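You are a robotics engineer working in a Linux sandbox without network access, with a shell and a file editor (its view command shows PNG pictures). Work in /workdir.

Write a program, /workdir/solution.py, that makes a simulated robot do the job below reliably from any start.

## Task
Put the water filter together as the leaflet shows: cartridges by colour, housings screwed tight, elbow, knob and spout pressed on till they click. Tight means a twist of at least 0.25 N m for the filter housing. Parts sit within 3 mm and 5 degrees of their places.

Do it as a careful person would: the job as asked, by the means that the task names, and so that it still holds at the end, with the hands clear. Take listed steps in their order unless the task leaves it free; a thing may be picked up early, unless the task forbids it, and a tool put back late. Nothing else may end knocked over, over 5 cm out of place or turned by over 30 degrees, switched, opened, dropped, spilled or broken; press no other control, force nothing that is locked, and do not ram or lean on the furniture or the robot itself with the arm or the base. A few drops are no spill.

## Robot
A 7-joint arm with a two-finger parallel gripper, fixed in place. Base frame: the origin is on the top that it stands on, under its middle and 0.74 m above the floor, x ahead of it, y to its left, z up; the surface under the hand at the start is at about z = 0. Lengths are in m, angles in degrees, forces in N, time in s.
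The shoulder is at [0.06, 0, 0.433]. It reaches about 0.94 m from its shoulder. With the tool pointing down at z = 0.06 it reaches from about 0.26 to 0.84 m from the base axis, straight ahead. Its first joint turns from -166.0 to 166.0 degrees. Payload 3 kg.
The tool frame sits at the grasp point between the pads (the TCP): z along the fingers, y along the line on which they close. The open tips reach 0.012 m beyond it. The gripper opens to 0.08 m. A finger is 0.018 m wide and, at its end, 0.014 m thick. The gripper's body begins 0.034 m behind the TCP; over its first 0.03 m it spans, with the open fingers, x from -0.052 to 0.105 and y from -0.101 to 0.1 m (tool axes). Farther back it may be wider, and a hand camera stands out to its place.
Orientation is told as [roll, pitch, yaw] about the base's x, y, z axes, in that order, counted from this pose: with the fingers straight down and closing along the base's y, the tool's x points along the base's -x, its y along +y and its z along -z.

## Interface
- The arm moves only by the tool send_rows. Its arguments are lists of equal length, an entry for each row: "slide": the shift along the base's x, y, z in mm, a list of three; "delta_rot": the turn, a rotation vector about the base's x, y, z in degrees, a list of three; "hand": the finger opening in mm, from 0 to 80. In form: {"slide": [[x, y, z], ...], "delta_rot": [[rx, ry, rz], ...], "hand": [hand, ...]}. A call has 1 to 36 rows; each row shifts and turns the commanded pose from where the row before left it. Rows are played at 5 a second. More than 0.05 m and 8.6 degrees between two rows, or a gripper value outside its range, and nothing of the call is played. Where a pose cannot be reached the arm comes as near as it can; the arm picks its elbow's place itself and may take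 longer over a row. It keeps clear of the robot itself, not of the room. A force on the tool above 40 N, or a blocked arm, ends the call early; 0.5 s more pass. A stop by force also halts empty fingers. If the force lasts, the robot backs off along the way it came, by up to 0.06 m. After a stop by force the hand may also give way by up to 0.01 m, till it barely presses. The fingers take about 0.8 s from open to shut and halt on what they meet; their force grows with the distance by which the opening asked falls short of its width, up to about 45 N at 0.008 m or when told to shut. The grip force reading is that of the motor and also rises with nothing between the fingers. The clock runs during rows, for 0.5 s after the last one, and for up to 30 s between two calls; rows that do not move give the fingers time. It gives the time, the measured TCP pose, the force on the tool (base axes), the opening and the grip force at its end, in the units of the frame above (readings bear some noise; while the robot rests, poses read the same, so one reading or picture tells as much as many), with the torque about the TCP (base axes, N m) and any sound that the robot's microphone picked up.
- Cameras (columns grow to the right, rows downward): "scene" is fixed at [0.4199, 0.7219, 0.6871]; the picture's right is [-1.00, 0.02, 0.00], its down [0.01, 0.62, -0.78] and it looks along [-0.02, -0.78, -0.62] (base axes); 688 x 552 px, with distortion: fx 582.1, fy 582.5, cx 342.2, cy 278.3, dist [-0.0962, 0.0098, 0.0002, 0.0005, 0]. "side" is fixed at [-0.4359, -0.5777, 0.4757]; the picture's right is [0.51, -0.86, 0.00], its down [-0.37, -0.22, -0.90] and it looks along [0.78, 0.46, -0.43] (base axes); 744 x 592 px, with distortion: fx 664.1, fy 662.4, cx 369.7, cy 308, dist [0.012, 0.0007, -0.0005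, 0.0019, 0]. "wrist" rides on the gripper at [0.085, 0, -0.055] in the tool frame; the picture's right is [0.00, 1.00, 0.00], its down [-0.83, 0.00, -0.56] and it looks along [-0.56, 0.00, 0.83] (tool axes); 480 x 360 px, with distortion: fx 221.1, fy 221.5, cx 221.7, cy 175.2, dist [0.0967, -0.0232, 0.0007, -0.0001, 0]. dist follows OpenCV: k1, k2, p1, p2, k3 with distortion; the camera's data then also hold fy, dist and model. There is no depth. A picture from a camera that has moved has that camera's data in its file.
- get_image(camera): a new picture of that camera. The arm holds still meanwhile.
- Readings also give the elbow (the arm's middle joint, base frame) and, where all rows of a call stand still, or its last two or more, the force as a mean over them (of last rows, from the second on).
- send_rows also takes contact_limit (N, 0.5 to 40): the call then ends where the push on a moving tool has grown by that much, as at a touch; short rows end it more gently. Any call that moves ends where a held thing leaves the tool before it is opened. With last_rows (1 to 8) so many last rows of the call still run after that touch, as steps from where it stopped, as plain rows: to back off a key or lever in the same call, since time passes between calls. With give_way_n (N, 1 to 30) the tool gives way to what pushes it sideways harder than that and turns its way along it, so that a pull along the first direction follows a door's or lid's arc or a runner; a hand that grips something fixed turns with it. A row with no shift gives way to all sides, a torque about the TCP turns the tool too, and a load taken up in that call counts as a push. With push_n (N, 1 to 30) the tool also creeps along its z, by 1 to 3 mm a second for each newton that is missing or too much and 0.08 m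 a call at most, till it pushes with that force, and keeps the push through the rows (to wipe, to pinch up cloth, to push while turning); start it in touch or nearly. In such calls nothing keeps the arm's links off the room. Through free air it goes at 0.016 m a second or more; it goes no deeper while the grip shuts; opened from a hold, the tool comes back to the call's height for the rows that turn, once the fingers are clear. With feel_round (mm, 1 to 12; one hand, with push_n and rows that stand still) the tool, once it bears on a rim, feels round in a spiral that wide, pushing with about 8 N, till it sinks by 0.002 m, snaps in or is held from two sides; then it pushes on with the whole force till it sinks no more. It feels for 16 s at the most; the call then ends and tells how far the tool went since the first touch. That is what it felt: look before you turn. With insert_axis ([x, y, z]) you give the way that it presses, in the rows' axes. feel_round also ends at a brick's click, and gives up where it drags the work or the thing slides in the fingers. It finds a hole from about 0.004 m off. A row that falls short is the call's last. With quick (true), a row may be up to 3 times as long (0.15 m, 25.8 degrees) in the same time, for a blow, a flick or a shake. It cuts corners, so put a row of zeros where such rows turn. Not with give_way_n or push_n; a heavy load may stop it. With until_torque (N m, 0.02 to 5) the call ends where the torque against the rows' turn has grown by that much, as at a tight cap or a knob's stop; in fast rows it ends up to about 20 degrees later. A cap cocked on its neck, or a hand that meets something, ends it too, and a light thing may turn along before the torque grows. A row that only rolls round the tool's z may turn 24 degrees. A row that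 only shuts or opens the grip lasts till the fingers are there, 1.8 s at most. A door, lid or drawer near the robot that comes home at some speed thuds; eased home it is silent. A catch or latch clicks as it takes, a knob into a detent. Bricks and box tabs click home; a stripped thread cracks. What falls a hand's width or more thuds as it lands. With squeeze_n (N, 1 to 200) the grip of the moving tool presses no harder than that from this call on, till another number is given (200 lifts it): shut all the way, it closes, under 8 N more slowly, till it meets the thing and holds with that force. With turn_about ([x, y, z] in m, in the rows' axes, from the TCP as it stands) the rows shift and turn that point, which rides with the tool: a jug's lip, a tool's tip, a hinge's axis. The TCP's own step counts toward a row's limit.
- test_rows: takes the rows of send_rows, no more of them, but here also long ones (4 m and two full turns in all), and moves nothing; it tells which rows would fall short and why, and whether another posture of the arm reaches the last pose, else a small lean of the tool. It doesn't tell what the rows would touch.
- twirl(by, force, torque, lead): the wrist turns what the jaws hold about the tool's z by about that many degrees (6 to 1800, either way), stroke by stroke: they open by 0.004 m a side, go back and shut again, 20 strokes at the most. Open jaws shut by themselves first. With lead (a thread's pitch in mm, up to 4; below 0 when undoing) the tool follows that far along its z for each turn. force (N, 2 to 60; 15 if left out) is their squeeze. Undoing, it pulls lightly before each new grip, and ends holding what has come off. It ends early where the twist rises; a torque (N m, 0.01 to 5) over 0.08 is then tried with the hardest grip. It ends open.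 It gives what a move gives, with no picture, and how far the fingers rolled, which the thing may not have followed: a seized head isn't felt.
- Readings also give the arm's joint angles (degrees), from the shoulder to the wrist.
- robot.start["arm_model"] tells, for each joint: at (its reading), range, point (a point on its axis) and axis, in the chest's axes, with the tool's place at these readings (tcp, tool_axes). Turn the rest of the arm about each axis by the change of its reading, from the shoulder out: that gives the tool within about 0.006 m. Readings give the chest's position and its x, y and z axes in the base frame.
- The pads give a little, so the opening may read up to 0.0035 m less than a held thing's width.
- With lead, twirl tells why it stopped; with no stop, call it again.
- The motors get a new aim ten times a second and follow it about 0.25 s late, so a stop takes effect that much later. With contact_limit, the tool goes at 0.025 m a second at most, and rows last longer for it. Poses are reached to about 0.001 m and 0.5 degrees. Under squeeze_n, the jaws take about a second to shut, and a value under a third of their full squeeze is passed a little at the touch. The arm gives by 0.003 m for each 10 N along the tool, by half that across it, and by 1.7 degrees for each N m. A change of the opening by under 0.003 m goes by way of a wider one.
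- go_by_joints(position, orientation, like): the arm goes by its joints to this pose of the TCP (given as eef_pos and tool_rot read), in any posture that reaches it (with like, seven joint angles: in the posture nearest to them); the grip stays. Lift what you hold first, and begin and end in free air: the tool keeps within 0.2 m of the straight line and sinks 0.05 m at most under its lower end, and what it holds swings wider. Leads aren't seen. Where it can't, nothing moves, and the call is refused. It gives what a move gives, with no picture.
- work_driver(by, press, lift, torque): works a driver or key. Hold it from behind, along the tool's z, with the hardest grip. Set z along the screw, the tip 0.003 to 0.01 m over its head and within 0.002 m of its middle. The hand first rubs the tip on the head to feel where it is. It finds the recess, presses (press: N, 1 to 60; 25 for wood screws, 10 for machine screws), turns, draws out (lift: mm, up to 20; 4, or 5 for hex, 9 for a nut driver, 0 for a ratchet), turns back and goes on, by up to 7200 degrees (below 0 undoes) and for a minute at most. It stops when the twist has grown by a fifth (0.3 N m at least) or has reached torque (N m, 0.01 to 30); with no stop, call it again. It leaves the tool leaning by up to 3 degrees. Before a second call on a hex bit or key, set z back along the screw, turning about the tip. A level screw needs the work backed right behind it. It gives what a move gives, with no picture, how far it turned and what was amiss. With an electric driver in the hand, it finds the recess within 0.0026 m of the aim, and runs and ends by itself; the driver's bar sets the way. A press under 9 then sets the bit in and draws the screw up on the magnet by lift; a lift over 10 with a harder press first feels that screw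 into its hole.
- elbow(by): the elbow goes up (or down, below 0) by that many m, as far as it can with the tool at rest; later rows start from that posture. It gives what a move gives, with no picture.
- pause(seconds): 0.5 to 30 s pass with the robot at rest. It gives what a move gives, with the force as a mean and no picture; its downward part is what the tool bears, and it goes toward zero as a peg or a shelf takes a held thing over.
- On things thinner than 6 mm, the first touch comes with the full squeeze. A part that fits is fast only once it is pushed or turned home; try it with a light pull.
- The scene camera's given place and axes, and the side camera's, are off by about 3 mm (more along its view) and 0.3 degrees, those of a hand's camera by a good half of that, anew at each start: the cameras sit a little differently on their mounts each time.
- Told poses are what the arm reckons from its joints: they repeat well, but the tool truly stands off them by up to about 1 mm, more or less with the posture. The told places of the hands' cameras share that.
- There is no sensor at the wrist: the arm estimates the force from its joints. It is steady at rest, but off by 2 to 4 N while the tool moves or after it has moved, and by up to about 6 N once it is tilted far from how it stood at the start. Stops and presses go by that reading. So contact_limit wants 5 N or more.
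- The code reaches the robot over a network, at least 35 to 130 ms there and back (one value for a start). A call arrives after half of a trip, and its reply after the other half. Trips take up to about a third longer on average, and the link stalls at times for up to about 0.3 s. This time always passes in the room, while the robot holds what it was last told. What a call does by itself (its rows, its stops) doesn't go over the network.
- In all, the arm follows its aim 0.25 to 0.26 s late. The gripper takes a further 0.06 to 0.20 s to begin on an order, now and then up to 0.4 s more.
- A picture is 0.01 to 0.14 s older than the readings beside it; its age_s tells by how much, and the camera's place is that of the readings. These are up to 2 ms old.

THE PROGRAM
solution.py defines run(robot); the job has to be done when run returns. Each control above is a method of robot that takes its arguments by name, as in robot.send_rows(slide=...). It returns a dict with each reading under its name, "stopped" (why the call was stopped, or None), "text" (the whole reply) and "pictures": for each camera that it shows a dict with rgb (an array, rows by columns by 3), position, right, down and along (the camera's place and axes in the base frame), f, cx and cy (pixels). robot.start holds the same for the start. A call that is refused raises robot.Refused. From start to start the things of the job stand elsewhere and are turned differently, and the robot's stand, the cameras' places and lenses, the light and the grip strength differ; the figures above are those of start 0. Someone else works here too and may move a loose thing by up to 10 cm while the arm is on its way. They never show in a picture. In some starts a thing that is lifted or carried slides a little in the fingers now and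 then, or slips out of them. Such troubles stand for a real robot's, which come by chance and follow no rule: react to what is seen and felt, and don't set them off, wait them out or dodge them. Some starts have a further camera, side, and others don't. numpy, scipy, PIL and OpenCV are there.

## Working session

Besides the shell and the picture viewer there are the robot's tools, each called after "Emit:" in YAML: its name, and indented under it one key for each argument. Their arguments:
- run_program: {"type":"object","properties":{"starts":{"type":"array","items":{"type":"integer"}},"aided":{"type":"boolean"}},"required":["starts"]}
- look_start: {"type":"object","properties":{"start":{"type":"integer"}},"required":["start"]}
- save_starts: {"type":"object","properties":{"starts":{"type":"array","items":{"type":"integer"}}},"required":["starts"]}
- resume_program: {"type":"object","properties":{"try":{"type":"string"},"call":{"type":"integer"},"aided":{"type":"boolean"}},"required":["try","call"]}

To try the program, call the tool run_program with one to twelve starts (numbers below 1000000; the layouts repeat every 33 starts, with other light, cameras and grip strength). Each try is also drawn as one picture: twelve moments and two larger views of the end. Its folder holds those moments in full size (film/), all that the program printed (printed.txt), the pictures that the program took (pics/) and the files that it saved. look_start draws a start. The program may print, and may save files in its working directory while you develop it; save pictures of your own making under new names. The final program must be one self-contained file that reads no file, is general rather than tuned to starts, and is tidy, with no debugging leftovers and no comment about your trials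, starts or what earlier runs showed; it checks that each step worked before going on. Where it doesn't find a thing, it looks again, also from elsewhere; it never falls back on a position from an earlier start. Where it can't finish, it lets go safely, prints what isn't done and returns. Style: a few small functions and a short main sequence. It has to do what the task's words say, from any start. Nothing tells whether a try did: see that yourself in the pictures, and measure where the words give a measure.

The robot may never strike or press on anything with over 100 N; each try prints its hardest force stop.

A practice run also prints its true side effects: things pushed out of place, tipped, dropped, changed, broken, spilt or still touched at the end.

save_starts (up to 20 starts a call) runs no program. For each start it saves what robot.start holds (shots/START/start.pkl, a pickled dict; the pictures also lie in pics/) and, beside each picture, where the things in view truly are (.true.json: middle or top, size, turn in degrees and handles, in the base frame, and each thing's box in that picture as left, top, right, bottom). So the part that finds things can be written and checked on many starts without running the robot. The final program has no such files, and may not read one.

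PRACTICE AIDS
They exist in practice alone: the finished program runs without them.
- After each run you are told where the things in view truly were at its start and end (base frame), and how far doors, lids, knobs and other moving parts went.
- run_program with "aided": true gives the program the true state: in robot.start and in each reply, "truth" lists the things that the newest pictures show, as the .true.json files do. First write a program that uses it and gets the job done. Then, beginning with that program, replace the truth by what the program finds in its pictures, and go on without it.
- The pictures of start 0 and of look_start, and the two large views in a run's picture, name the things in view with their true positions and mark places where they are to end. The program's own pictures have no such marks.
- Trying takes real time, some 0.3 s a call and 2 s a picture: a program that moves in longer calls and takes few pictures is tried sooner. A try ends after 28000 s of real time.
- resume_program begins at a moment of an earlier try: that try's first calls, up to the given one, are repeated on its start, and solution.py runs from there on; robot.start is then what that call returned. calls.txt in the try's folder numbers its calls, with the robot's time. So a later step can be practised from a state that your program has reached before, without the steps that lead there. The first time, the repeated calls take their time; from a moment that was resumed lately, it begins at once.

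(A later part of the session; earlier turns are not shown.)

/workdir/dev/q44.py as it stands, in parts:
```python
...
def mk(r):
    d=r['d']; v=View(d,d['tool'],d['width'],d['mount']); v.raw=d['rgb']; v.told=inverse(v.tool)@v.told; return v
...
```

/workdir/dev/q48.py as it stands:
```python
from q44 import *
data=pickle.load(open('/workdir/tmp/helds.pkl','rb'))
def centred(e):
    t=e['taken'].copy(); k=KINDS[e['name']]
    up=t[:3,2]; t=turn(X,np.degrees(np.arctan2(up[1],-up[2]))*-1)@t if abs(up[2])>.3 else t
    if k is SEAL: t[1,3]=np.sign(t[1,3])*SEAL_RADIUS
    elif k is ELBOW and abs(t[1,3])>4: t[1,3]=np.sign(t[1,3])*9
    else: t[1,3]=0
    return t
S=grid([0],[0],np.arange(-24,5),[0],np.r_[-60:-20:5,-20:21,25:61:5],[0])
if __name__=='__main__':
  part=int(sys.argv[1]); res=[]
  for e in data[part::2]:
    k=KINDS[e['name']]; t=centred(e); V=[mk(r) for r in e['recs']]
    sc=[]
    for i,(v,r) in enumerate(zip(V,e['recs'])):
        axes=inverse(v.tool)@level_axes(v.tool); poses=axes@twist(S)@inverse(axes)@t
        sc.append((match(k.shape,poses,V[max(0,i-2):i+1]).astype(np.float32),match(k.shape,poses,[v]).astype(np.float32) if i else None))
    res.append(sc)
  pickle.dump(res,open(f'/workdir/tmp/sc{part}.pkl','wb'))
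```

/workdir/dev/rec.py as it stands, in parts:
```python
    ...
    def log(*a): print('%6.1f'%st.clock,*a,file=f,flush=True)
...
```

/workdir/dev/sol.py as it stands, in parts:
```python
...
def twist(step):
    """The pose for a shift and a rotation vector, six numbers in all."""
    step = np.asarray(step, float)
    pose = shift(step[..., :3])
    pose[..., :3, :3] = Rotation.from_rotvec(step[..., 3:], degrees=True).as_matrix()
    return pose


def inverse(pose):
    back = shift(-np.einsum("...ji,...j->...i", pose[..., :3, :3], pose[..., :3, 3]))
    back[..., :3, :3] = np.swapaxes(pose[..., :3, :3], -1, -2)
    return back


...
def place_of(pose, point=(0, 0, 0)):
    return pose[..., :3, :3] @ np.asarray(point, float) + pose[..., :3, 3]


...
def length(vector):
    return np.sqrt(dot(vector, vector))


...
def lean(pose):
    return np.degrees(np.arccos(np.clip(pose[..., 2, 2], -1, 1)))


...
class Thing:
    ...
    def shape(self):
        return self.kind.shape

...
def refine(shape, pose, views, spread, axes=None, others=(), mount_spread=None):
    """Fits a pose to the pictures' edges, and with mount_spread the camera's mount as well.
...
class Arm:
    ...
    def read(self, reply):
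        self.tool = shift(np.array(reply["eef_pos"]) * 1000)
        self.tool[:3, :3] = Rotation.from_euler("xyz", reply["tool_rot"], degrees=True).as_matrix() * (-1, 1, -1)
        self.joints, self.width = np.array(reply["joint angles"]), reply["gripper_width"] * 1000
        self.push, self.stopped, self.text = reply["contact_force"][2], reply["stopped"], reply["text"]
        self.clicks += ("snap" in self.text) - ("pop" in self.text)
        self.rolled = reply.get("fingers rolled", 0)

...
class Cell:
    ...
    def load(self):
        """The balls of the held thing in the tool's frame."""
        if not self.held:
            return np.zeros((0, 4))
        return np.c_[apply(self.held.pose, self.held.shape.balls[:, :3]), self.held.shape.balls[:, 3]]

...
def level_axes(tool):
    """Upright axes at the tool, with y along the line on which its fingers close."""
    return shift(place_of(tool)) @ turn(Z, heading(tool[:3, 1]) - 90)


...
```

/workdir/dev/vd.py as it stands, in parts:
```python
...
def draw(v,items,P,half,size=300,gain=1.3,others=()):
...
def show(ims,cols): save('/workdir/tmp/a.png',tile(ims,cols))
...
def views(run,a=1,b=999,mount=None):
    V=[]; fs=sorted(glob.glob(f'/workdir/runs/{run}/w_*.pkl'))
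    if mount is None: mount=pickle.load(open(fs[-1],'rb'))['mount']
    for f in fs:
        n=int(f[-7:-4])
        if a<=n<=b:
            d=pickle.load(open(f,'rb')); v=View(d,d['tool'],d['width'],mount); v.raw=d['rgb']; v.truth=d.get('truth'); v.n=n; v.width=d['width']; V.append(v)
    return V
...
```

```bash
cd /workdir/dev; cat > q49.py <<'E'
from q48 import *
sc=[None]*len(data)
for p in (0,1): sc[p::2]=pickle.load(open(f'/workdir/tmp/sc{p}.pkl','rb'))
z,a=np.abs(S[:,2]),np.abs(S[:,4]); L=length(S)
pri={'old':np.where((S[:,2]<-14)|(a>20),9,L/60),'log':np.log1p(L/2)/15,'log2':np.log1p(z/2)/25+np.log1p(a/2)/15,'log3':np.log1p(z/2)/40+np.log1p(a/2)/20}
import collections
for name,P in pri.items():
    E=collections.defaultdict(list); bad=[]
    for e,s in zip(data,sc):
        k=KINDS[e['name']]; t=centred(e); V=[mk(r) for r in e['recs']]
        for i,(v,r) in enumerate(zip(V,e['recs'])):
            if not r['t'] or r['t']['tilt']>100: continue
            axes=inverse(v.tool)@level_axes(v.tool); b=S[np.argmax(s[i][0]-P)]
            pose=v.tool@refine(k.shape,axes@twist(b)@inverse(axes)@t,V[max(0,i-2):i+1],(.5,.5,1,.5,.7,1),axes)
            d=np.array(r['t']['centre'])*1000-place_of(pose,k.shape.middle*(Z if k.round else 1)); d[2]-=e['med']
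            err=(d@level_axes(v.tool)[:3,0],d[2],lean(pose)-r['t']['tilt'])
            E[e['name'].split()[-1]].append(err)
            if abs(err[1])>3 or abs(err[2])>4: bad.append((e['name'][:7],e['run'][-3:],i,b[[2,4]].astype(int).tolist(),np.round(err).astype(int).tolist()))
    print(name,{k:np.sqrt(np.mean(np.square(v),0)).round(1).tolist() for k,v in E.items()}); print('   ',len(bad),*bad)
E
OMP_NUM_THREADS=1 timeout 500 python3 q49.py
```

```text
old {'seal': [1.1, 3.8, 6.3], 'cartridge': [0.8, 4.7, 1.0], 'stopper': [0.9, 1.1, 1.8], 'housing': [1.6, 4.3, 1.1], 'screen': [1.5, 1.2, 6.4], 'elbow': [6.6, 2.5, 3.6], 'spout': [1.8, 1.8, 2.5], 'knob': [0.2, 0.9, 0.9]}
    55 ('seal', '111', 0, [1, 0], [1, -21, -35]) ('seal', '111', 1, [-2, -1], [0, -2, -5]) ('seal', '120', 0, [-8, 9], [1, 8, 8]) ('seal', '120', 1, [-6, 9], [0, 5, -6]) ('seal', '128', 0, [-4, -14], [1, -1, 5]) ('seal', '128', 1, [0, 0], [1, -2, -6]) ('seal', '152', 1, [1, -4], [0, -2, -6]) ('seal', '152', 1, [2, -6], [-1, -1, -5]) ('seal', '153', 1, [-5, -4], [-1, 2, -5]) ('seal', '154', 1, [1, -7], [-2, -1, -8]) ('seal', '155', 1, [2, 1], [-1, -3, 6]) ('seal', '155', 0, [0, -6], [-1, 1, 5]) ('seal', '155', 1, [0, -6], [-1, -1, -5]) ('seal', '157', 0, [0, -7], [-2, 1, 4]) ('seal', '157', 1, [0, -6], [-2, 0, -7]) ('seal', '157', 1, [0, 0], [-3, -3, -8]) ('seal', '111', 0, [-3, -1], [-2, 3, -1]) ('seal', '111', 1, [-3, 0], [-1, 3, 2]) ('seal', '120', 0, [-3, 1], [-1, 4, 1]) ('seal', '120', 1, [-3, 1], [-1, 4, 1]) ('black c', '128', 2, [-13, -4], [-1, 1, -4]) ('black c', '151', 0, [-2, 2], [2, -16, 2]) ('black c', '151', 1, [-2, 2], [2, -16, -1]) ('black c', '151', 2, [-2, 2], [-1, -15, 0]) ('black c', '151', 3, [-4, 6], [-1, -14, 0]) ('stopper', '109', 0, [-1, 2], [1, -3, 1]) ('stopper', '120', 0, [-1,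 1], [-1, 2, -6]) ('stopper', '156', 0, [0, -4], [-2, 1, 5]) ('housing', '151', 0, [1, 3], [4, -13, 4]) ('housing', '151', 1, [0, 4], [5, -12, -2]) ('housing', '151', 2, [0, 4], [4, -12, -2]) ('housing', '151', 3, [-2, 4], [0, -10, -3]) ('housing', '147', 0, [-4, -1], [-1, 4, 1]) ('screen', '147', 3, [0, -1], [9, 4, -46]) ('screen', '128', 0, [-4, 2], [1, 4, -3]) ('screen', '128', 1, [-5, 2], [2, 5, -3]) ('elbow', '120', 0, [0, 0], [0, 1, -5]) ('elbow', '120', 1, [0, 0], [0, 1, -5]) ('elbow', '120', 0, [0, 0], [0, 0, -5]) ('elbow', '120', 1, [1, 2], [0, 0, -4]) ('elbow', '157', 0, [-2, -1], [10, -8, -13]) ('elbow', '157', 1, [-2, -1], [10, -8, -13]) ('elbow', '157', 2, [-10, -2], [9, 2, -7]) ('elbow', '102', 0, [-6, 3], [-8, 8, 3]) ('elbow', '102', 1, [-5, 2], [-7, 6, -2]) ('spout', '154', 3, [1, 2], [-9, -3, -11]) ('spout', '155', 3, [-5, 4], [-5, 0, -5]) ('spout', '102', 0, [1, -3], [-1, -4, 5]) ('spout', '102', 1, [1, -3], [-2, -4, 2]) ('spout', '102', 2, [1, -3], [-1, -4, 1]) ('spout', '108', 1, [1, -2], [0, -4, 3]) ('spout', '128', 0, [3, 1], [1, -3, 0]) ('spout', '129', 0, [1, -1], [-2, -4, 2]) ('spout', '131', 1, [-3, -3], [-3, -1, 5]) ('spout', '153', 0, [1, -2], [-2, -3, 2])
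log {'seal': [1.0, 3.7, 6.4], 'cartridge': [1.0, 0.7, 1.3], 'stopper': [0.9, 1.0, 2.1], 'housing': [1.5, 3.9, 0.8], 'screen': [1.5, 2.1, 6.4], 'elbow': [6.4, 2.1, 2.8], 'spout': [2.0, 3.0, 2.8], 'knob': [0.2, 0.9, 0.9]}
    54 ('seal', '111', 0, [0, 0], [1, -20, -35]) ('seal', '111', 1, [-2, -1], [0, -2, -5]) ('seal', '120', 0, [-8, 10], [1, 7, 9]) ('seal', '120', 1, [-6, 10], [0, 6, -4]) ('seal', '128', 0, [-4, -15], [1, -1, 6]) ('seal', '128', 1, [0, 0], [1, -2, -6]) ('seal', '152', 1, [1, -5], [0, -2, -5]) ('seal', '152', 1, [3, -7], [0, -1, -4]) ('seal', '153', 1, [-5, -4], [-1, 2, -5]) ('seal', '154', 1, [1, -8], [-2, -1, -9]) ('seal', '155', 0, [0, -6], [-1, 1, 5]) ('seal', '155', 1, [0, -6], [-1, -1, -5]) ('seal', '157', 0, [0, -7], [-2, 1, 4]) ('seal', '157', 1, [0, -8], [-1, 0, -5]) ('seal', '157', 1, [0, 0], [-3, -3, -8]) ('seal', '111', 0, [-3, -1], [-2, 3, -1]) ('seal', '111', 1, [-3, 0], [-1, 3, 2]) ('seal', '120', 0, [-4, 1], [-1, 4, 1]) ('seal', '120', 1, [-7, 10], [0, 7, 10]) ('seal', '153', 0, [-2, -4], [-1, 1, 4]) ('black c', '128', 2, [-13, -4], [-1, 1, -4]) ('black c', '151', 2, [-18, -2], [-4, 0, 5]) ('stopper', '120', 0, [-1, 1], [-1, 2, -6]) ('stopper', '155', 1, [-2, 5], [1, -3, 5]) ('stopper', '156', 0, [0, -4], [-2, 1, 5]) ('housing', '151', 0, [0, 0], [1, -12, 0]) ('housing', '151', 1, [0, 4], [5, -12, -2]) ('housing', '151', 2, [0, 4], [4, -12, -2]) ('housing', '147', 0, [-4, -1], [-1, 4, 1]) ('screen', '147', 3, [0, -1], [9, 4, -46]) ('screen', '128', 0, [-7, -3], [-1, 7, -2]) ('screen', '128', 1, [-13, -3], [-1, 13, -2]) ('elbow', '120', 0, [0, 0], [0, 1, -5]) ('elbow', '120', 1, [0, 0], [0, 1, -5]) ('elbow', '120', 0, [0, 0], [0, 0, -5]) ('elbow', '120', 1, [1, 2], [0, 0, -4]) ('elbow', '157', 2, [-7, -14], [7, 2, 5]) ('elbow', '102', 0, [-9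, 4], [-8, 10, 4]) ('elbow', '102', 1, [-5, 2], [-7, 6, -2]) ('elbow', '148', 1, [-2, 9], [10, 1, 10]) ('elbow', '154', 0, [-3, 7], [7, -1, 7]) ('spout', '154', 3, [1, 2], [-9, -3, -11]) ('spout', '155', 3, [-5, 4], [-5, 0, -5]) ('spout', '102', 0, [1, -3], [-1, -4, 5]) ('spout', '102', 1, [1, -3], [-2, -4, 2]) ('spout', '108', 0, [-11, -5], [-3, 7, 6]) ('spout', '108', 1, [1, -2], [0, -4, 3]) ('spout', '108', 2, [-6, -4], [-2, 2, 4]) ('spout', '108', 3, [-6, -4], [-2, 2, 4]) ('spout', '128', 0, [3, 1], [1, -3, 0]) ('spout', '131', 1, [-3, -3], [-3, -1, 5]) ('spout', '150', 0, [-17, -5], [-5, 13, 4]) ('spout', '150', 1, [-13, -4], [-3, 11, 4]) ('spout', '153', 0, [1, -2], [-2, -3, 2])
log2 {'seal': [1.1, 2.9, 6.1], 'cartridge': [1.1, 0.6, 1.1], 'stopper': [0.9, 0.9, 1.8], 'housing': [1.4, 3.3, 0.7], 'screen': [1.6, 1.7, 6.4], 'elbow': [6.6, 2.4, 4.1], 'spout': [2.3, 3.5, 2.4], 'knob': [0.2, 0.9, 0.9]}
    49 ('seal', '111', 0, [-9, 0], [2, -11, -35]) ('seal', '111', 1, [-2, 0], [0, -2, -6]) ('seal', '120', 0, [-11, 0], [-1, 11, -1]) ('seal', '120', 1, [-6, 9], [0, 5, -6]) ('seal', '128', 0, [-4, -15], [1, -1, 6]) ('seal', '128', 1, [0, 0], [1, -2, -6]) ('seal', '152', 1, [1, -5], [0, -2, -5]) ('seal', '152', 1, [2, -7], [-1, -1, -4]) ('seal', '153', 1, [-6, -3], [-1, 2, -5]) ('seal', '154', 1, [1, -8], [-2, -1, -9]) ('seal', '155', 0, [0, -6], [-1, 1, 5]) ('seal', '155', 1, [0, -6], [-1, -1, -5]) ('seal', '157', 0, [0, -7], [-2, 1, 4]) ('seal', '157', 1, [0, -8], [-1, 0, -5]) ('seal', '157', 1, [0, 0], [-3, -3, -8]) ('seal', '111', 0, [-4, 0], [-2, 4, -2]) ('seal', '111', 1, [-3, 0], [-1, 3, 2]) ('seal', '120', 0, [-4, 0], [-1, 4, 0]) ('seal', '120', 1, [-5, 0], [-1, 5, 1]) ('black c', '151', 2, [-18, -2], [-4, 0, 5]) ('stopper', '120', 0, [0, 0], [-1, 2, -5]) ('stopper',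 '156', 0, [0, -4], [-2, 1, 5]) ('housing', '151', 0, [0, 0], [1, -12, 0]) ('housing', '151', 1, [0, 4], [5, -12, -2]) ('housing', '147', 0, [-4, -1], [-1, 4, 1]) ('screen', '147', 3, [0, -1], [9, 4, -46]) ('screen', '108', 0, [1, 0], [2, 1, -5]) ('screen', '128', 0, [-6, 0], [0, 6, -5]) ('screen', '128', 1, [-10, 0], [0, 10, -4]) ('elbow', '120', 0, [-2, 0], [0, 3, -5]) ('elbow', '120', 1, [-2, 0], [0, 3, -5]) ('elbow', '120', 0, [0, 0], [0, 0, -5]) ('elbow', '120', 1, [0, 0], [-1, 1, -7]) ('elbow', '131', 3, [-10, 0], [7, 9, 0]) ('elbow', '157', 0, [-10, 0], [10, 1, -14]) ('elbow', '157', 1, [-11, 0], [9, 2, -13]) ('elbow', '157', 2, [-11, 0], [9, 3, -9]) ('elbow', '102', 0, [-6, 0], [-8, 7, 0]) ('elbow', '102', 1, [-5, 2], [-7, 6, -2]) ('elbow', '148', 1, [-2, 9], [10, 1, 10]) ('spout', '154', 3, [-17, 0], [-11, 14, -11]) ('spout', '155', 1, [-8, 0], [-3, 3, 5]) ('spout', '102', 0, [1, -3], [-1, -4, 5]) ('spout', '102', 1, [0, -3], [-2, -3, 2]) ('spout', '102', 2, [0, -3], [-1, -3, 1]) ('spout', '119', 1, [-5, 0], [-1, 4, 3]) ('spout', '128', 0, [3, 1], [1, -3, 0]) ('spout', '150', 0, [-16, -4], [-3, 13, 2]) ('spout', '150', 1, [-11, -3], [-2, 10, 3])
log3 {'seal': [1.1, 2.7, 6.2], 'cartridge': [1.1, 0.7, 1.2], 'stopper': [0.9, 0.9, 1.9], 'housing': [1.1, 2.6, 0.6], 'screen': [1.5, 1.7, 6.4], 'elbow': [6.6, 3.3, 3.7], 'spout': [2.2, 4.4, 2.8], 'knob': [0.2, 0.9, 0.9]}
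    59 ('seal', '111', 0, [-9, 0], [2, -11, -35]) ('seal', '111', 1, [-2, 0], [0, -2, -6]) ('seal', '120', 0, [-8, 10], [1, 7, 9]) ('seal', '120', 1, [-6, 10], [0, 6, -4]) ('seal', '128', 0, [-4, -15], [1, -1, 6]) ('seal', '128', 1, [0, 0], [1, -2, -6]) ('seal', '152', 1, [1, -5], [0, -2, -5]) ('seal', '152', 1, [2, -7], [-1, -1, -4]) ('seal', '153', 1, [-6, -3], [-1, 2, -5]) ('seal', '154', 1, [1, -8], [-2, -1, -9]) ('seal', '155', 0, [0, -6], [-1, 1, 5]) ('seal', '155', 1, [0, -6], [-1, -1, -5]) ('seal', '157', 0, [0, -7], [-2, 1, 4]) ('seal', '157', 1, [0, -8], [-1, 0, -5]) ('seal', '157', 1, [0, 0], [-3, -3, -8]) ('seal', '111', 0, [-4, 0], [-2, 4, -2]) ('seal', '111', 1, [-4, 0], [-1, 4, 2]) ('seal', '120', 0, [-4, 0], [-1, 4, 0]) ('seal', '120', 1, [-5, 0], [-1, 5, 1]) ('black c', '128', 2, [-13, -4], [-1, 1, -4]) ('black c', '151', 2, [-18, -2], [-4, 0, 5]) ('stopper', '120', 0, [-1, 1], [-1, 2, -6]) ('stopper', '156', 0, [0, -4], [-2, 1, 5]) ('housing', '151', 0, [0, 0], [1, -12, 0]) ('housing', '147', 0, [-4, -1], [-1, 4, 1]) ('housing', '147', 1, [-4, -1], [0, 4, 0]) ('screen', '147', 3, [0, -1], [9, 4, -46]) ('screen', '108', 0, [1, 0], [2, 1, -5]) ('screen', '128', 0, [-6, 0], [0, 6, -5]) ('screen', '128', 1, [-10, 0], [0, 10, -4]) ('elbow', '120', 0, [-2, 0], [0, 3, -5]) ('elbow', '120', 1, [-2, 0], [0, 3, -5]) ('elbow', '120', 0, [0, 0], [0, 0, -5]) ('elbow', '120', 1, [1, 2], [0, 0, -4]) ('elbow', '131', 1, [-10, 0], [6, 10, 0]) ('elbow', '131', 2, [-10, 0], [6, 9, 1]) ('elbow', '131', 3, [-10, 0], [7, 9, 0]) ('elbow', '157', 0, [-10, 0], [10, 1, -14]) ('elbow', '157', 2, [-11, 0], [9, 3, -9]) ('elbow', '102', 0, [-9, 3], [-8, 10, 3]) ('elbow', '102', 1, [-5, 2], [-7, 6, -2]) ('elbow', '148', 1, [-2, 9], [10, 1, 10]) ('elbow', '154', 0, [-2, 7], [7, -1, 7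]) ('spout', '154', 2, [-17, 0], [0, 17, -2]) ('spout', '154', 3, [-17, 0], [-11, 14, -11]) ('spout', '155', 1, [-8, 0], [-3, 3, 5]) ('spout', '155', 3, [-5, 4], [-5, 0, -5]) ('spout', '102', 0, [1, -3], [-1, -4, 5]) ('spout', '102', 1, [1, -3], [-2, -4, 2]) ('spout', '102', 2, [0, -3], [-1, -3, 1]) ('spout', '108', 0, [-11, -5], [-3, 7, 6]) ('spout', '108', 1, [-10, -5], [-3, 4, 6]) ('spout', '119', 1, [-5, 0], [-1, 4, 3]) ('spout', '128', 0, [3, 1], [1, -3, 0]) ('spout', '128', 1, [3, 1], [1, -4, 1]) ('spout', '131', 1, [-3, -3], [-3, -1, 5]) ('spout', '150', 0, [-16, -4], [-3, 13, 2]) ('spout', '150', 1, [-13, -4], [-3, 11, 4]) ('spout', '153', 0, [1, -2], [-2, -3, 2])
```

```bash
cd /workdir/dev; cat > q50.py <<'E'
from q48 import *
sc=[None]*len(data)
for p in (0,1): sc[p::2]=pickle.load(open(f'/workdir/tmp/sc{p}.pkl','rb'))
L=length(S); G=[]
for e,s in zip(data,sc):
    for i,r in enumerate(e['recs']):
        m=s[i][0]; near=(m-L/60)[L<9].max(); k=np.argmax(np.where(L>=9,m-L/400,-9))
        if e['run'][-3:] in('151',) and e['odd'] or (e['name'],e['run'][-3:])in(('screen','147'),('elbow','157'),('black cartridge','128')) and e['odd']:
            m1=m if i==0 else s[i][1]; k1=np.argmax(m1-L/400)
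            print(e['name'][:7],e['run'][-3:],i,'near %.2f far %.2f'%(near,m[k]),S[k,[2,4]],'single %.2f near %.2f'%(m1[k1],(m1-L/60)[L<9].max()),S[k1,[2,4]])
        elif not e['odd']: G.append((round(float(m[k]-near),2),e['name'][:7],e['run'][-3:],i,S[k,[2,4]].astype(int).tolist()))
print(sorted(G)[::-1][:14])
E
OMP_NUM_THREADS=1 timeout 500 python3 q50.py
```

```text
black c 128 0 near 0.17 far 0.41 [-12.  -2.] single 0.41 near 0.17 [-12.  -2.]
black c 128 1 near 0.21 far 0.45 [-12.  -2.] single 0.38 near 0.16 [-13.  -5.]
black c 128 2 near 0.20 far 0.49 [-13.  -4.] single 0.34 near 0.12 [-13.  -4.]
black c 151 0 near 0.16 far 0.38 [-19.  -2.] single 0.38 near 0.16 [-19.  -2.]
black c 151 1 near 0.18 far 0.50 [-19.  -2.] single 0.43 near 0.11 [-19.  -1.]
black c 151 2 near 0.14 far 0.52 [-18.  -2.] single 0.43 near 0.10 [-19.   1.]
black c 151 3 near 0.10 far 0.52 [-19.   3.] single 0.45 near 0.06 [-19.   4.]
housing 151 0 near 0.19 far 0.24 [-12.  -2.] single 0.26 near 0.19 [1. 5.]
housing 151 1 near 0.21 far 0.27 [-11.  -1.] single 0.28 near 0.18 [0. 6.]
housing 151 2 near 0.21 far 0.29 [-11.   0.] single 0.30 near 0.19 [0. 7.]
housing 151 3 near 0.17 far 0.30 [-11.   2.] single 0.27 near 0.16 [-12.   4.]
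screen 147 0 near 0.38 far 0.31 [ 0. -9.] single 0.40 near 0.38 [ 0. -2.]
screen 147 1 near 0.48 far 0.41 [ 0. -9.] single 0.39 near 0.37 [ 0. -1.]
screen 147 2 near 0.55 far 0.44 [ 0. -9.] single 0.43 near 0.42 [ 0. -1.]
screen 147 3 near 0.36 far 0.36 [ 0. -9.] single 0.29 near 0.16 [ 3. 19.]
elbow 157 0 near 0.02 far 0.24 [ -7. -14.] single 0.24 near 0.02 [ -7. -14.]
elbow 157 1 near 0.07 far 0.32 [ -7. -14.] single 0.30 near 0.08 [ -7. -14.]
elbow 157 2 near 0.07 far 0.32 [ -7. -14.] single 0.26 near 0.06 [ -8. -11.]
[(0.2, 'spout', '150', 1, [-19, -15]), (0.19, 'screen', '128', 1, [-13, -3]), (0.18, 'spout', '108', 3, [-16, -40]), (0.17, 'spout', '150', 0, [-17, -5]), (0.15, 'screen', '128', 0, [-14, -4]), (0.15, 'knob', '122', 0, [-2, 9]), (0.15, 'elbow', '148', 1, [-2, 9]), (0.13, 'spout', '108', 0, [-11, -5]), (0.13, 'seal', '120', 1, [-7, 11]), (0.13, 'knob', '153', 1, [-6, -9]), (0.13, 'knob', '104', 2, [-6, -7]), (0.13, 'knob', '104', 1, [-5, -8]), (0.13, 'elbow', '102', 0, [-9, 4]), (0.12, 'knob', '153', 0, [-7, -6])]
```

```bash
cd /workdir/runs; r=027_start148; a=$(grep -n "pick  <elbow" $r/log.txt | head -1 | cut -d: -f1); sed -n "$a,+135p" $r/log.txt | grep -vE "refit_|base [0-9]|view|go_b" | sed 's/: F changed.*//; s/send //' | cut -c1-150 | awk '!/ 0.0 0.0 -1.2 n1/ || /sound|snap|pop/' | head -60
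```

```text
1300.1 >> pick  <elbow 113.3 -165.8 0.2 lean 0.0 yaw -128.6 L0.68> 2.0 1.1 25.9 lean 50.0 yaw 30.0 31.60 -94.1 31.3 6.8 146.4 7.3 51.8 5.0  ->  (1s)
1314.4    held -19.0 0.0 18.8 lean 109.7 390.2 122.0 lean 1.1 yaw 78.8
1316.2 #719 17.1 -51.3 -44.1 n4 | p 126.5 340.3 104.0 r 1 51 108 F 0 2 0 w 31.2
1316.2    held -18.9 0.2 18.7 lean 126.9 337.8 77.6 lean 0.4 yaw 78.1
1317.3 #721 -0.2 0.7 -4.7 n1 | p 126.4 341.8 99.6 r -0 51 108 F 1 2 -1 w 31.2
1318.5 #722 -0.3 -0.7 -4.3 n3 | p 126.5 340.8 95.7 r -0 51 108 F 0 3 -1 w 31.2
1322.0 #723 -0.3 0.2 -25.4 n13 | p 126.0 340.3 70.6 r 0 51 108 F 1 1 -4 w 31.2 heard: snap stopped in row 13
1325.5 #727 0.0 0.0 0.5 n1 | p 126.0 340.4 70.6 r 0 51 108 F 1 -3 11 w 31.2
1325.5 >> press  0 -> True (0s)
1325.5 >> lower   True ->  (0s)
1326.9 #728 0.0 0.0 0.0 n1 | p 126.0 340.5 70.5 r 0 51 108 F 0 3 -0 w 39.2
1328.6 #729 -20.3 62.9 53.4 n5 | p 105.5 404.0 121.9 r 0 51 108 F 0 1 -1 w 39.2 heard: pop
1328.6 TROUBLE the elbow has come off again
1329.4 #730 0.0 0.0 0.0 n1 | p 105.6 403.9 121.8 r 0 51 108 F 0 2 -1 w 39.2
1330.2 #731 0.0 0.0 0.0 n1 | p 105.6 403.9 121.8 r 0 51 108 F 0 2 -1 w 39.2
1330.2 >> back_off  ->  (0s)
1335.8 #734 0.0 0.0 0.0 n1 | p 81.9 337.2 204.5 r 0 9 20 F -1 1 2 w 79.6
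1364.3 >> scrutinise  <elbow 371.3 185.2 47.9 lean 90.0 yaw 31.1 L0.53> -> <elbow 392.3 188.7 8.1 lean 0.0 yaw -6.9 L-0.03>  (3s)
1370.6 >> scrutinise  <elbow 372.3 183.7 47.9 lean 90.0 yaw 30.7 L0.52> -> <elbow 379.3 187.4 65.4 lean 90.0 yaw 38.9 L-0.05>  (1s)
1382.4 >> scrutinise  <elbow 126.7 337.9 44.1 lean 0.3 yaw 78.8 L0.45> -> <elbow 126.5 341.5 43.1 lean 0.3 yaw 85.5 L0.49>  (2s)
1382.4 >> find_parts   129.9 354.6 0.0 200  True ->  (13s)
1382.4       <spout 438.7 -146.5 15.7 lean 2.0 yaw -262.3 L0.54>
1382.4       <knob 320.4 -161.3 8.1 lean 0.0 yaw -2.7 L0.68>
1382.4       <elbow 126.5 341.5 43.1 lean 0.3 yaw 85.5 L0.49>
1382.4 >> find_again  <elbow 126.7 337.9 44.1 lean 0.3 yaw 78.8 L0.00> ->  (15s)
1382.4 >> choose  elbow -150.0 12.0 45.0 lean 0.0 yaw 90.0  -> <elbow 126.5 341.5 43.1 lean 0.3 yaw 85.5 L0.49> (0s)
1392.1 >> scrutinise  <elbow 126.5 341.5 43.1 lean 0.3 yaw 85.5 L0.49> -> <elbow 126.5 341.8 43.1 lean 0.3 yaw 85.5 L0.49>  (2s)
1392.1 >> plan_grip  <elbow 126.5 341.8 43.1 lean 0.3 yaw 85.5 L0.49>  -> 1.7 1.0 26.3 lean 40.0 yaw -150.0 31.60 81.0 28.9 9.0 128.6 -23.1 62.6 -187.
1396.0 #766 0.0 0.0 0.0 n1 | p 207.0 358.3 227.1 r -0 -4 180 F -1 1 1 w 42.8
1402.5 #771 16.8 -35.0 -46.0 n4 | p 118.2 357.7 88.3 r 0 -40 -64 F 1 2 0 w 42.8
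1404.7 #773 7.5 -14.2 -18.9 n7 | p 126.4 344.2 69.3 r -0 -40 -64 F 2 2 0 w 42.8
1406.2 #774 0.0 0.0 0.0 n1 | p 125.3 343.5 69.8 r -0 -40 -64 F -3 1 1 w 31.2 heard: snap
1407.4 #775 0.0 0.0 33.0 n3 | p 126.6 343.3 102.3 r -0 -40 -64 F 1 2 -1 w 31.2 heard: pop
1410.0 #776 -21.2 41.0 53.8 n6 | p 106.2 385.3 156.0 r -0 -40 -63 F 0 1 0 w 31.2
1410.0 >> pick  <elbow 126.6 341.7 43.1 lean 0.3 yaw 86.1 L0.49> 1.7 1.0 26.3 lean 40.0 yaw -150.0 31.60 81.0 28.9 9.0 128.6 -23.1 62.6 -187.0  ->  (1
1412.1    held 13.5 0.3 20.9 lean 113.8 381.6 133.3 lean 1.9 yaw 78.4
1413.8 #780 13.8 -43.6 -55.2 n4 | p 125.1 340.4 102.4 r -1 -38 -71 F 1 2 0 w 31.2
1413.8    held 16.0 0.3 20.3 lean 125.2 340.4 76.6 lean 3.7 yaw 77.9
1414.9 #782 1.4 -0.1 -3.7 n1 | p 126.7 340.8 99.5 r 0 -42 -72 F 1 3 0 w 31.2
1416.1 #783 -0.3 -0.7 -4.8 n3 | p 127.2 340.5 94.6 r 0 -42 -72 F 0 1 -1 w 31.2
1418.5 #784 -0.8 -0.4 -24.9 n13 | p 125.9 340.7 82.3 r 0 -42 -72 F 0 1 0 w 31.2 stopped in row 9
1419.5 #785 0.0 0.0 21.4 n2 | p 126.3 339.9 103.2 r 0 -42 -72 F 0 2 -0 w 31.2
1419.5    held 15.5 0.3 20.3 lean 127.3 338.1 77.7 lean 0.3 yaw 77.8
1420.6 #787 0.1 0.6 -4.8 n1 | p 125.8 341.1 99.1 r -0 -42 -71 F 2 1 -0 w 31.2
1421.9 #788 0.7 -0.5 -4.7 n3 | p 127.0 340.0 93.6 r -0 -42 -71 F 2 2 -0 w 31.2
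1424.3 #789 -0.5 0.6 -24.2 n13 | p 126.8 340.9 82.0 r -0 -42 -71 F 0 2 1 w 31.2 stopped in row 9
1425.3 #790 0.0 0.0 21.4 n2 | p 126.7 339.7 103.5 r -0 -42 -71 F 1 2 -2 w 31.2
1426.2 #791 -1.0 3.0 -5.1 n1 | p 125.4 342.9 98.0 r -0 -42 -71 F 1 1 -0 w 31.2
1427.2 #792 0.3 -0.1 -3.6 n2 | p 125.3 343.3 94.7 r -0 -42 -71 F -0 1 0 w 31.2
1430.4 #793 0.4 -0.5 -25.3 n13 | p 125.8 343.5 71.0 r -0 -42 -71 F -1 3 1 w 31.2
1431.3 #794 0.0 0.0 -1.2 n1 | p 125.6 343.3 69.6 r -0 -42 -71 F -2 3 3 w 31.2 heard: snap
1432.9 #796 0.0 0.0 0.0 n1 | p 125.6 343.3 69.6 r -0 -42 -71 F -1 -0 8 w 31.2
1432.9 >> press  0 -> True (0s)
1432.9 >> lower   True ->  (0s)
1434.5 #797 0.0 0.0 0.0 n1 | p 125.6 343.0 69.6 r -0 -42 -71 F 0 2 0 w 39.2
1436.2 #798 -18.0 53.5 63.6 n5 | p 107.9 396.5 131.2 r -0 -42 -71 F 0 1 -1 w 39.2 heard: pop
1436.2 TROUBLE the elbow has come off again
1437.0 #799 0.0 0.0 0.0 n1 | p 108.0 396.5 131.4 r -0 -42 -71 F 1 0 -0 w 39.2
1437.8 #800 0.0 0.0 0.0 n1 | p 108.0 396.5 131.4 r -0 -42 -71 F 1 1 -0 w 39.2
1437.8 >> back_off  ->  (0s)
```

```bash
cd /workdir/runs; for r in 027_start149 027_start153; do a=$(grep -n "TROUBLE the seal can" $r/log.txt | head -1 | cut -d: -f1); sed -n "$((a-13)),$((a+3))p" $r/log.txt | grep -vE "refit_|view" | sed 's/: F changed.*//; s/send //' | cut -c1-170; grep -E "TROUBLE|stopped.*40|above" $r/log.txt | cut -c1-200; done
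```

```text
 278.8 >> scrutinise  <seal 314.8 -52.1 16.0 lean 0.0 yaw 1.6 L0.68> -> <seal 313.8 -51.6 16.0 lean 0.0 yaw 1.5 L0.68>  (2s)
 278.8 >> is_seated  <seal 313.8 -51.6 16.0 lean 0.0 yaw 1.5 L0.68> 0.0 14.0 32.0 lean 0.0 yaw 0.0 -> False (0s)
 278.8 >> plan_grip  <seal 313.8 -51.6 16.0 lean 0.0 yaw 1.5 L0.68>  -> -3.5 26.0 11.7 lean 20.0 yaw -170.0 4.60 -5.5 16.5 1.0 161.2 -15.2 22.3 -181.0 (3s)
 283.1 #169 0.0 0.0 0.0 n1 | p 355.4 -52.0 134.5 r 0 -4 -180 F 0 -2 -1 w 15.9
 285.1 #170 go_b dq 2 | p 338.4 -19.5 107.4 r -0 -20 -168 F -0 -3 -1 w 15.9
 286.6 #173 -20.5 -4.5 -56.2 n4 | p 317.3 -23.9 51.7 r 0 -20 -169 F -0 -3 -1 w 15.9
 288.6 #175 -7.8 -1.8 -24.0 n7 | p 310.1 -26.7 28.1 r 0 -20 -169 F 2 -1 -1 w 15.9
 289.6 #176 0.0 0.0 0.0 n1 | p 310.2 -26.4 27.0 r 0 -20 -169 F 0 -1 -2 w 5.5
 290.4 #177 0.0 0.0 12.0 n1 | p 309.6 -26.5 39.4 r 0 -20 -169 F -1 -2 -4 w 5.5
 292.2 #178 24.2 5.2 65.3 n6 | p 333.9 -20.8 104.9 r 0 -20 -169 F -2 -2 -3 w 5.5
 292.2 >> pick  <seal 313.8 -51.6 15.9 lean 0.1 yaw 1.5 L0.68> -3.5 26.0 11.7 lean 20.0 yaw -170.0 4.60 -5.5 16.5 1.0 161.2 -15.2 22.3 -181.0  ->  (1s)
 292.2 TROUBLE the seal can't be set down in this grip
 293.0 #179 0.0 0.0 0.0 n1 | p 333.9 -20.7 105.0 r 0 -20 -169 F -1 -2 -2 w 5.5
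 295.2 #180 0.0 0.0 36.0 n8 | p 333.8 -20.9 141.2 r 0 -20 -169 F 0 -1 -2 w 5.5
 296.9 #181 go_b dq 1 | p 343.3 -30.0 105.0 r 0 -20 171 F -1 -3 -0 w 5.5
 292.2 TROUBLE the seal can't be set down in this grip
 371.3 #236 send -0.3 -0.3 -4.0 n3 | p 345.3 236.7 62.8 r -0 21 43 F -2 -2 -3 w 5.5 stopped in row 3: F passed its limit at 40 N (the readings are from after the stop); 
 582.1 TROUBLE the arm was stopped: the held thing left the tool; the commanded pose is now the measured one
 429.9 #261 go_b dq 3 | p 331.8 -319.3 300.4 r 41 -10 165 F -1 -2 -2 w 16.1
 431.5 #262 go_b dq 1 | p 273.1 -366.4 597.2 r 71 4 137 F -1 -1 0 w 16.1
 434.2 #263 go_b dq 1 | p 339.9 -252.5 353.6 r 16 31 77 F -1 -1 -0 w 16.1
 436.8 #264 go_b dq 1 | p 313.5 -97.9 204.9 r -3 20 -9 F 0 -1 -1 w 16.1
 438.2 #265 go_b dq 1 | p 296.8 -79.6 108.0 r -0 20 -7 F -2 -1 1 w 16.1
 439.6 #268 -19.4 2.4 -56.4 n3 | p 277.1 -76.3 51.2 r -0 20 -7 F 0 -2 1 w 16.1
 441.7 #270 -8.2 0.1 -23.1 n7 | p 269.5 -77.4 28.4 r -0 20 -7 F -1 -0 -1 w 16.1
 442.7 #271 0.0 0.0 0.0 n1 | p 269.5 -77.4 28.6 r -0 20 -7 F -1 -0 -0 w 5.1
 443.5 #272 0.0 0.0 12.0 n1 | p 268.4 -76.4 39.8 r -0 20 -7 F -1 -0 0 w 4.8
 445.3 #273 24.9 -3.8 66.6 n6 | p 293.2 -80.4 107.1 r 0 20 -7 F -3 -0 2 w 4.8
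 445.3 >> pick  <seal 264.7 -102.1 16.3 lean 0.1 yaw 2.9 L0.69> 5.6 25.7 11.7 lean 20.0 yaw -10.0 4.60 -16.6 14.8 -1.9 166.0 -10.5 19.1 -1.0  ->  (1s)
 445.3 TROUBLE the seal can't be set down in this grip
 446.1 #274 0.0 0.0 0.0 n1 | p 293.3 -80.5 106.9 r 0 20 -7 F -3 0 2 w 4.8
 448.1 #275 0.0 0.0 32.0 n7 | p 293.0 -80.8 139.1 r 0 20 -7 F -1 -0 -0 w 4.8
 450.2 #276 go_b dq 2 | p 283.7 -71.5 106.5 r -0 20 13 F -0 1 1 w 4.8
 445.3 TROUBLE the seal can't be set down in this grip
 559.0 TROUBLE the seal does not go in
 671.6 TROUBLE the seal does not go in
 705.8 TROUBLE the hand was stopped: stopped in row 1: the held thing left the tool; the commanded pose is now the measured one
1064.9 #780 send 0.0 0.0 0.0 n1 | p 53.8 -198.3 30.6 r -1 -25 93 F -0 -0 -1 w 12.5 stopped in row 1: F passed its limit at 40 N (the readings are from after the stop); 
```

```bash
cd /workdir/runs; r=027_start153; a=$(grep -n "TROUBLE the seal can" $r/log.txt | head -1 | cut -d: -f1); sed -n "$((a+3)),$((a+28))p" $r/log.txt | grep -vE "refit_|view" | sed 's/: F changed.*//; s/send //' | cut -c1-130;  a=$(grep -n "#780 send" $r/log.txt | head -1 | cut -d: -f1); sed -n "$((a-8)),$((a+4))p" $r/log.txt | grep -vE "refit_|view" | sed 's/: F changed.*//; s/send //' | cut -c1-170; echo; r=027_start149;  a=$(grep -n "#236 send" $r/log.txt | head -1 | cut -d: -f1); sed -n "$((a-12)),$((a+7))p" $r/log.txt | grep -vE "refit_|view" | sed 's/: F changed.*//; s/send //' | cut -c1-170
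```

```text
 450.2 #276 go_b dq 2 | p 283.7 -71.5 106.5 r -0 20 13 F -0 1 1 w 4.8
 450.2    held -2.1 -25.0 10.9 lean 287.5 -96.3 95.7 lean 0.3 yaw 22.8
 451.8 #279 -22.9 -5.9 -69.3 n4 | p 260.8 -78.3 37.5 r 0 20 13 F -3 -0 0 w 4.8
 451.8    held -1.8 -24.8 10.3 lean 264.5 -102.9 27.1 lean 0.4 yaw 22.9
 452.8 #281 0.1 0.8 -5.9 n1 | p 261.0 -77.1 31.2 r -0 20 13 F -2 -1 1 w 4.8
 454.1 #282 -0.1 -0.4 -3.7 n2 | p 261.2 -77.1 28.7 r -0 20 13 F -1 0 0 w 4.8 stopped in row 2
 455.6 #283 0.0 0.0 12.0 n1 | p 261.5 -76.9 40.4 r -0 20 13 F 0 1 -1 w 4.8
 455.6    held -1.9 -24.8 10.5 lean 265.4 -101.5 30.0 lean 0.2 yaw 23.1
 456.8 #285 -0.6 -0.6 -4.4 n1 | p 261.0 -77.0 36.4 r -0 20 13 F -1 -2 -0 w 4.8
 457.9 #286 -0.2 -0.5 -4.5 n3 | p 260.6 -78.2 31.9 r -0 20 13 F -1 -0 1 w 4.8
 459.3 #287 0.2 0.7 -8.2 n5 | p 261.1 -78.2 28.9 r -0 20 13 F 0 -1 -0 w 4.8 stopped in row 4
 460.1 #288 0.0 0.0 12.0 n1 | p 260.8 -78.3 40.5 r -0 20 13 F 0 -2 -1 w 4.8
 460.9 #289 -2.2 0.3 -4.5 n1 | p 258.6 -77.7 36.0 r -0 20 12 F -2 -2 0 w 4.8
 462.1 #290 0.1 -0.3 -4.0 n3 | p 258.9 -77.9 32.8 r -0 20 13 F -1 -2 -1 w 4.8
 463.6 #291 -0.2 -0.1 -9.0 n5 | p 259.2 -77.5 28.9 r -0 20 13 F 2 -0 2 w 4.8 stopped in row 5
 464.4 #292 0.0 0.0 12.0 n1 | p 258.2 -77.7 40.5 r 0 20 13 F -0 0 1 w 4.6
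 465.2 #293 4.9 0.7 -4.6 n1 | p 263.5 -77.6 35.9 r 0 20 13 F -3 1 2 w 4.6
 466.4 #294 -0.5 0.6 -4.0 n3 | p 263.0 -76.9 32.0 r 0 20 13 F 0 -0 1 w 4.6
 468.1 #295 0.0 -0.1 -8.1 n5 | p 263.2 -76.4 29.4 r -0 20 13 F -1 1 4 w 4.6 stopped in row 5
 468.9 #296 0.0 0.0 12.0 n1 | p 263.2 -76.2 40.8 r 0 20 13 F -2 -1 -2 w 4.6
1055.0 >> is_seated  <stopper 53.6 -195.9 0.2 lean 0.7 yaw -97.2 L0.62> -86.0 14.0 133.5 lean 0.0 yaw 0.0 -> False (0s)
1055.0 >> plan_grip  <stopper 53.6 -195.9 0.2 lean 0.7 yaw -97.2 L0.62>  -> 1.2 0.2 29.6 lean 25.0 yaw -170.0 13.40 -92.7 15.2 1.0 165.3 -3.6 24.6 -181.0 (1s)
1058.0 #773 0.0 0.0 0.0 n1 | p 2.0 -239.0 115.1 r -0 -18 40 F 0 -2 1 w 24.2
1060.3 #774 go_b dq 0 | p 54.1 -233.6 107.2 r -1 -25 93 F -1 -1 2 w 24.2
1061.9 #777 -0.4 25.9 -54.8 n4 | p 53.6 -206.5 51.8 r -1 -25 93 F 0 0 0 w 24.2
1063.8 #779 -0.1 9.4 -22.1 n6 | p 53.8 -198.0 29.6 r -1 -25 93 F -0 -0 2 w 24.2
1064.9 #780 0.0 0.0 0.0 n1 | p 53.8 -198.3 30.6 r -1 -25 93 F -0 -0 -1 w 12.5 stopped in row 1: F passed its limit at 40 N (the readings are from after the stop); 
1065.7 #781 0.0 0.0 0.0 n1 | p 53.8 -198.2 30.6 r -1 -25 93 F -0 -0 2 w 12.5
1066.5 #782 0.0 0.0 12.0 n1 | p 53.8 -197.3 41.7 r -1 -25 93 F -0 1 -1 w 12.5
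1068.3 #783 0.4 -30.2 64.5 n6 | p 54.3 -227.4 105.9 r -1 -25 93 F 1 2 -2 w 12.5
1068.3 >> pick  <stopper 53.7 -195.8 0.2 lean 0.7 yaw -97.2 L0.62> 1.2 0.2 29.6 lean 25.0 yaw -170.0 13.40 -92.7 15.2 1.0 165.3 -3.6 24.6 -181.0  ->  (1s)

 365.7    base 347.5 213.9 0.3 lean 0.0 yaw -76.9
 365.7    held -3.0 -25.2 10.9 lean 378.2 233.8 130.8 lean 2.2 yaw 22.8
 368.0 #232 -16.9 -16.6 -67.0 n4 | p 344.9 236.5 74.6 r -0 22 43 F 0 -2 -1 w 5.5
 368.0    base 347.8 214.3 0.3 lean 0.0 yaw -76.9
 368.0    held -2.7 -24.9 10.8 lean 360.9 217.3 63.7 lean 1.1 yaw 23.1
 368.9 #234 0.4 0.0 -4.9 n1 | p 345.0 236.7 69.7 r -0 21 43 F 2 -2 -1 w 5.5
 369.9 #235 0.4 -0.2 -3.9 n2 | p 345.7 236.8 65.8 r -0 21 43 F 0 -3 -1 w 5.5
 371.3 #236 -0.3 -0.3 -4.0 n3 | p 345.3 236.7 62.8 r -0 21 43 F -2 -2 -3 w 5.5 stopped in row 3: F passed its limit at 40 N (the readings are from after the stop); 
 371.3 >> lower   False ->  (0s)
 372.4 #237 0.0 0.0 0.0 n1 | p 345.3 236.7 62.8 r -0 21 43 F -0 -2 -1 w 10.4
 374.0 #238 21.9 20.7 79.5 n5 | p 367.2 257.1 142.3 r -0 21 43 F -1 -0 -2 w 10.4
 374.0 >> set_in  0.0 14.0 32.0 lean 0.0 yaw 0.0 -> <seal 361.4 217.6 51.8 lean 0.1 yaw 23.1 L0.00> (1s)
 375.9 #239 go_b dq 0 | p 348.7 213.1 177.3 r 0 9 20 F 1 -2 -2 w 10.4
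 377.3 #240 0.0 0.0 0.0 n1 | p 348.8 213.1 177.1 r 0 9 20 F 0 -0 -2 w 80.0
```

```bash
cd /workdir/dev; grep -n "view" ../runs/027_start148/log.txt | awk '$1~/:13(1|2|3|4)/ || $1~/:14[0-4]/' | cut -c1-40 | tr '\n' ' '; cat > q51.py <<'E'
from vd import *
L=open('/workdir/runs/027_start148/log.txt').read().split('\n')
ns=[int(l.split()[-1]) for l in L if ' view ' in l and 1314<float(l.split()[0])<1450]
ims=[]
for v in views('027_start148',ns[0],ns[-1]):
    t=[(np.array(t['centre'])*1000,t['tilt'],t['yaw']) for t in v.truth if 'elbow' in t['name'] or 'base' in t['name']]
    print(v.n,t)
    if length(place_of(v.tool)-(126,340,70))<260: ims.append(draw(v,[],(126,340,70),60,300,1.4))
show(ims[:12],6)
E
OMP_NUM_THREADS=1 timeout 100 python3 q51.py | cut -c1-150
```

```text
1052:1314.4 #718 view 167 1058:1316.2 #720 view 168 1081:1335.8 #735 view 169 1085:1345.1 #739 view 170 1087:1347.4 #741 view 171 1132:1400.8 #770 view 180 1134:1402.5 #772 view 181 1141:1412.1 #779 view 182 1147:1413.8 #781 view 183 1156:1419.5 #786 view 184 1181:1441.5 #803 view 185 1183:1443.7 #805 view 186 1185:1447.0 #807 view 187 167 [(array([271., 296.,  32.]), 0, -12.0), (array([112., 399., 141.]), 0, -12.0)]
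168 [(array([271., 296.,  32.]), 0, -12.0), (array([129., 347.,  97.]), 1, -12.0)]
169 [(array([271., 296.,  32.]), 0, -12.0), (array([127., 349.,  62.]), 5, -3.0)]
170 [(array([271., 296.,  32.]), 0, -12.0), (array([127., 349.,  62.]), 5, -3.0)]
171 [(array([271., 296.,  32.]), 0, -12.0), (array([127., 349.,  62.]), 5, -3.0)]
172 [(array([271., 296.,  32.]), 0, -12.0), (array([127., 349.,  62.]), 5, -3.0)]
173 [(array([271., 296.,  32.]), 0, -12.0), (array([127., 349.,  62.]), 5, -3.0)]
174 [(array([271., 296.,  32.]), 0, -12.0), (array([127., 349.,  62.]), 5, -3.0)]
175 [(array([271., 296.,  32.]), 0, -12.0), (array([127., 349.,  62.]), 5, -3.0)]
176 [(array([271., 296.,  32.]), 0, -12.0), (array([127., 349.,  62.]), 5, -3.0)]
177 [(array([271., 296.,  32.]), 0, -12.0), (array([127., 349.,  62.]), 5, -3.0)]
178 [(array([271., 296.,  32.]), 0, -12.0), (array([127., 349.,  62.]), 5, -3.0)]
179 [(array([271., 296.,  32.]), 0, -12.0), (array([127., 349.,  62.]), 5, -3.0)]
180 [(array([271., 296.,  32.]), 0, -12.0), (array([127., 349.,  62.]), 5, -3.0)]
181 [(array([271., 296.,  32.]), 0, -12.0), (array([127., 349.,  62.]), 5, -3.0)]
182 [(array([271., 296.,  32.]), 0, -12.0), (array([116., 389., 151.]), 2, -11.0)]
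183 [(array([271., 296.,  32.]), 0, -12.0), (array([128., 345.,  96.]), 1, -11.0)]
184 [(array([271., 296.,  32.]), 0, -12.0), (array([129., 344.,  96.]), 4, -11.0)]
185 [(array([271., 296.,  32.]), 0, -12.0), (array([128., 349.,  62.]), 5, -5.0)]
186 [(array([271., 296.,  32.]), 0, -12.0), (array([128., 349.,  62.]), 5, -5.0)]
187 [(array([271., 296.,  32.]), 0, -12.0), (array([128., 349.,  62.]), 5, -5.0)]
```

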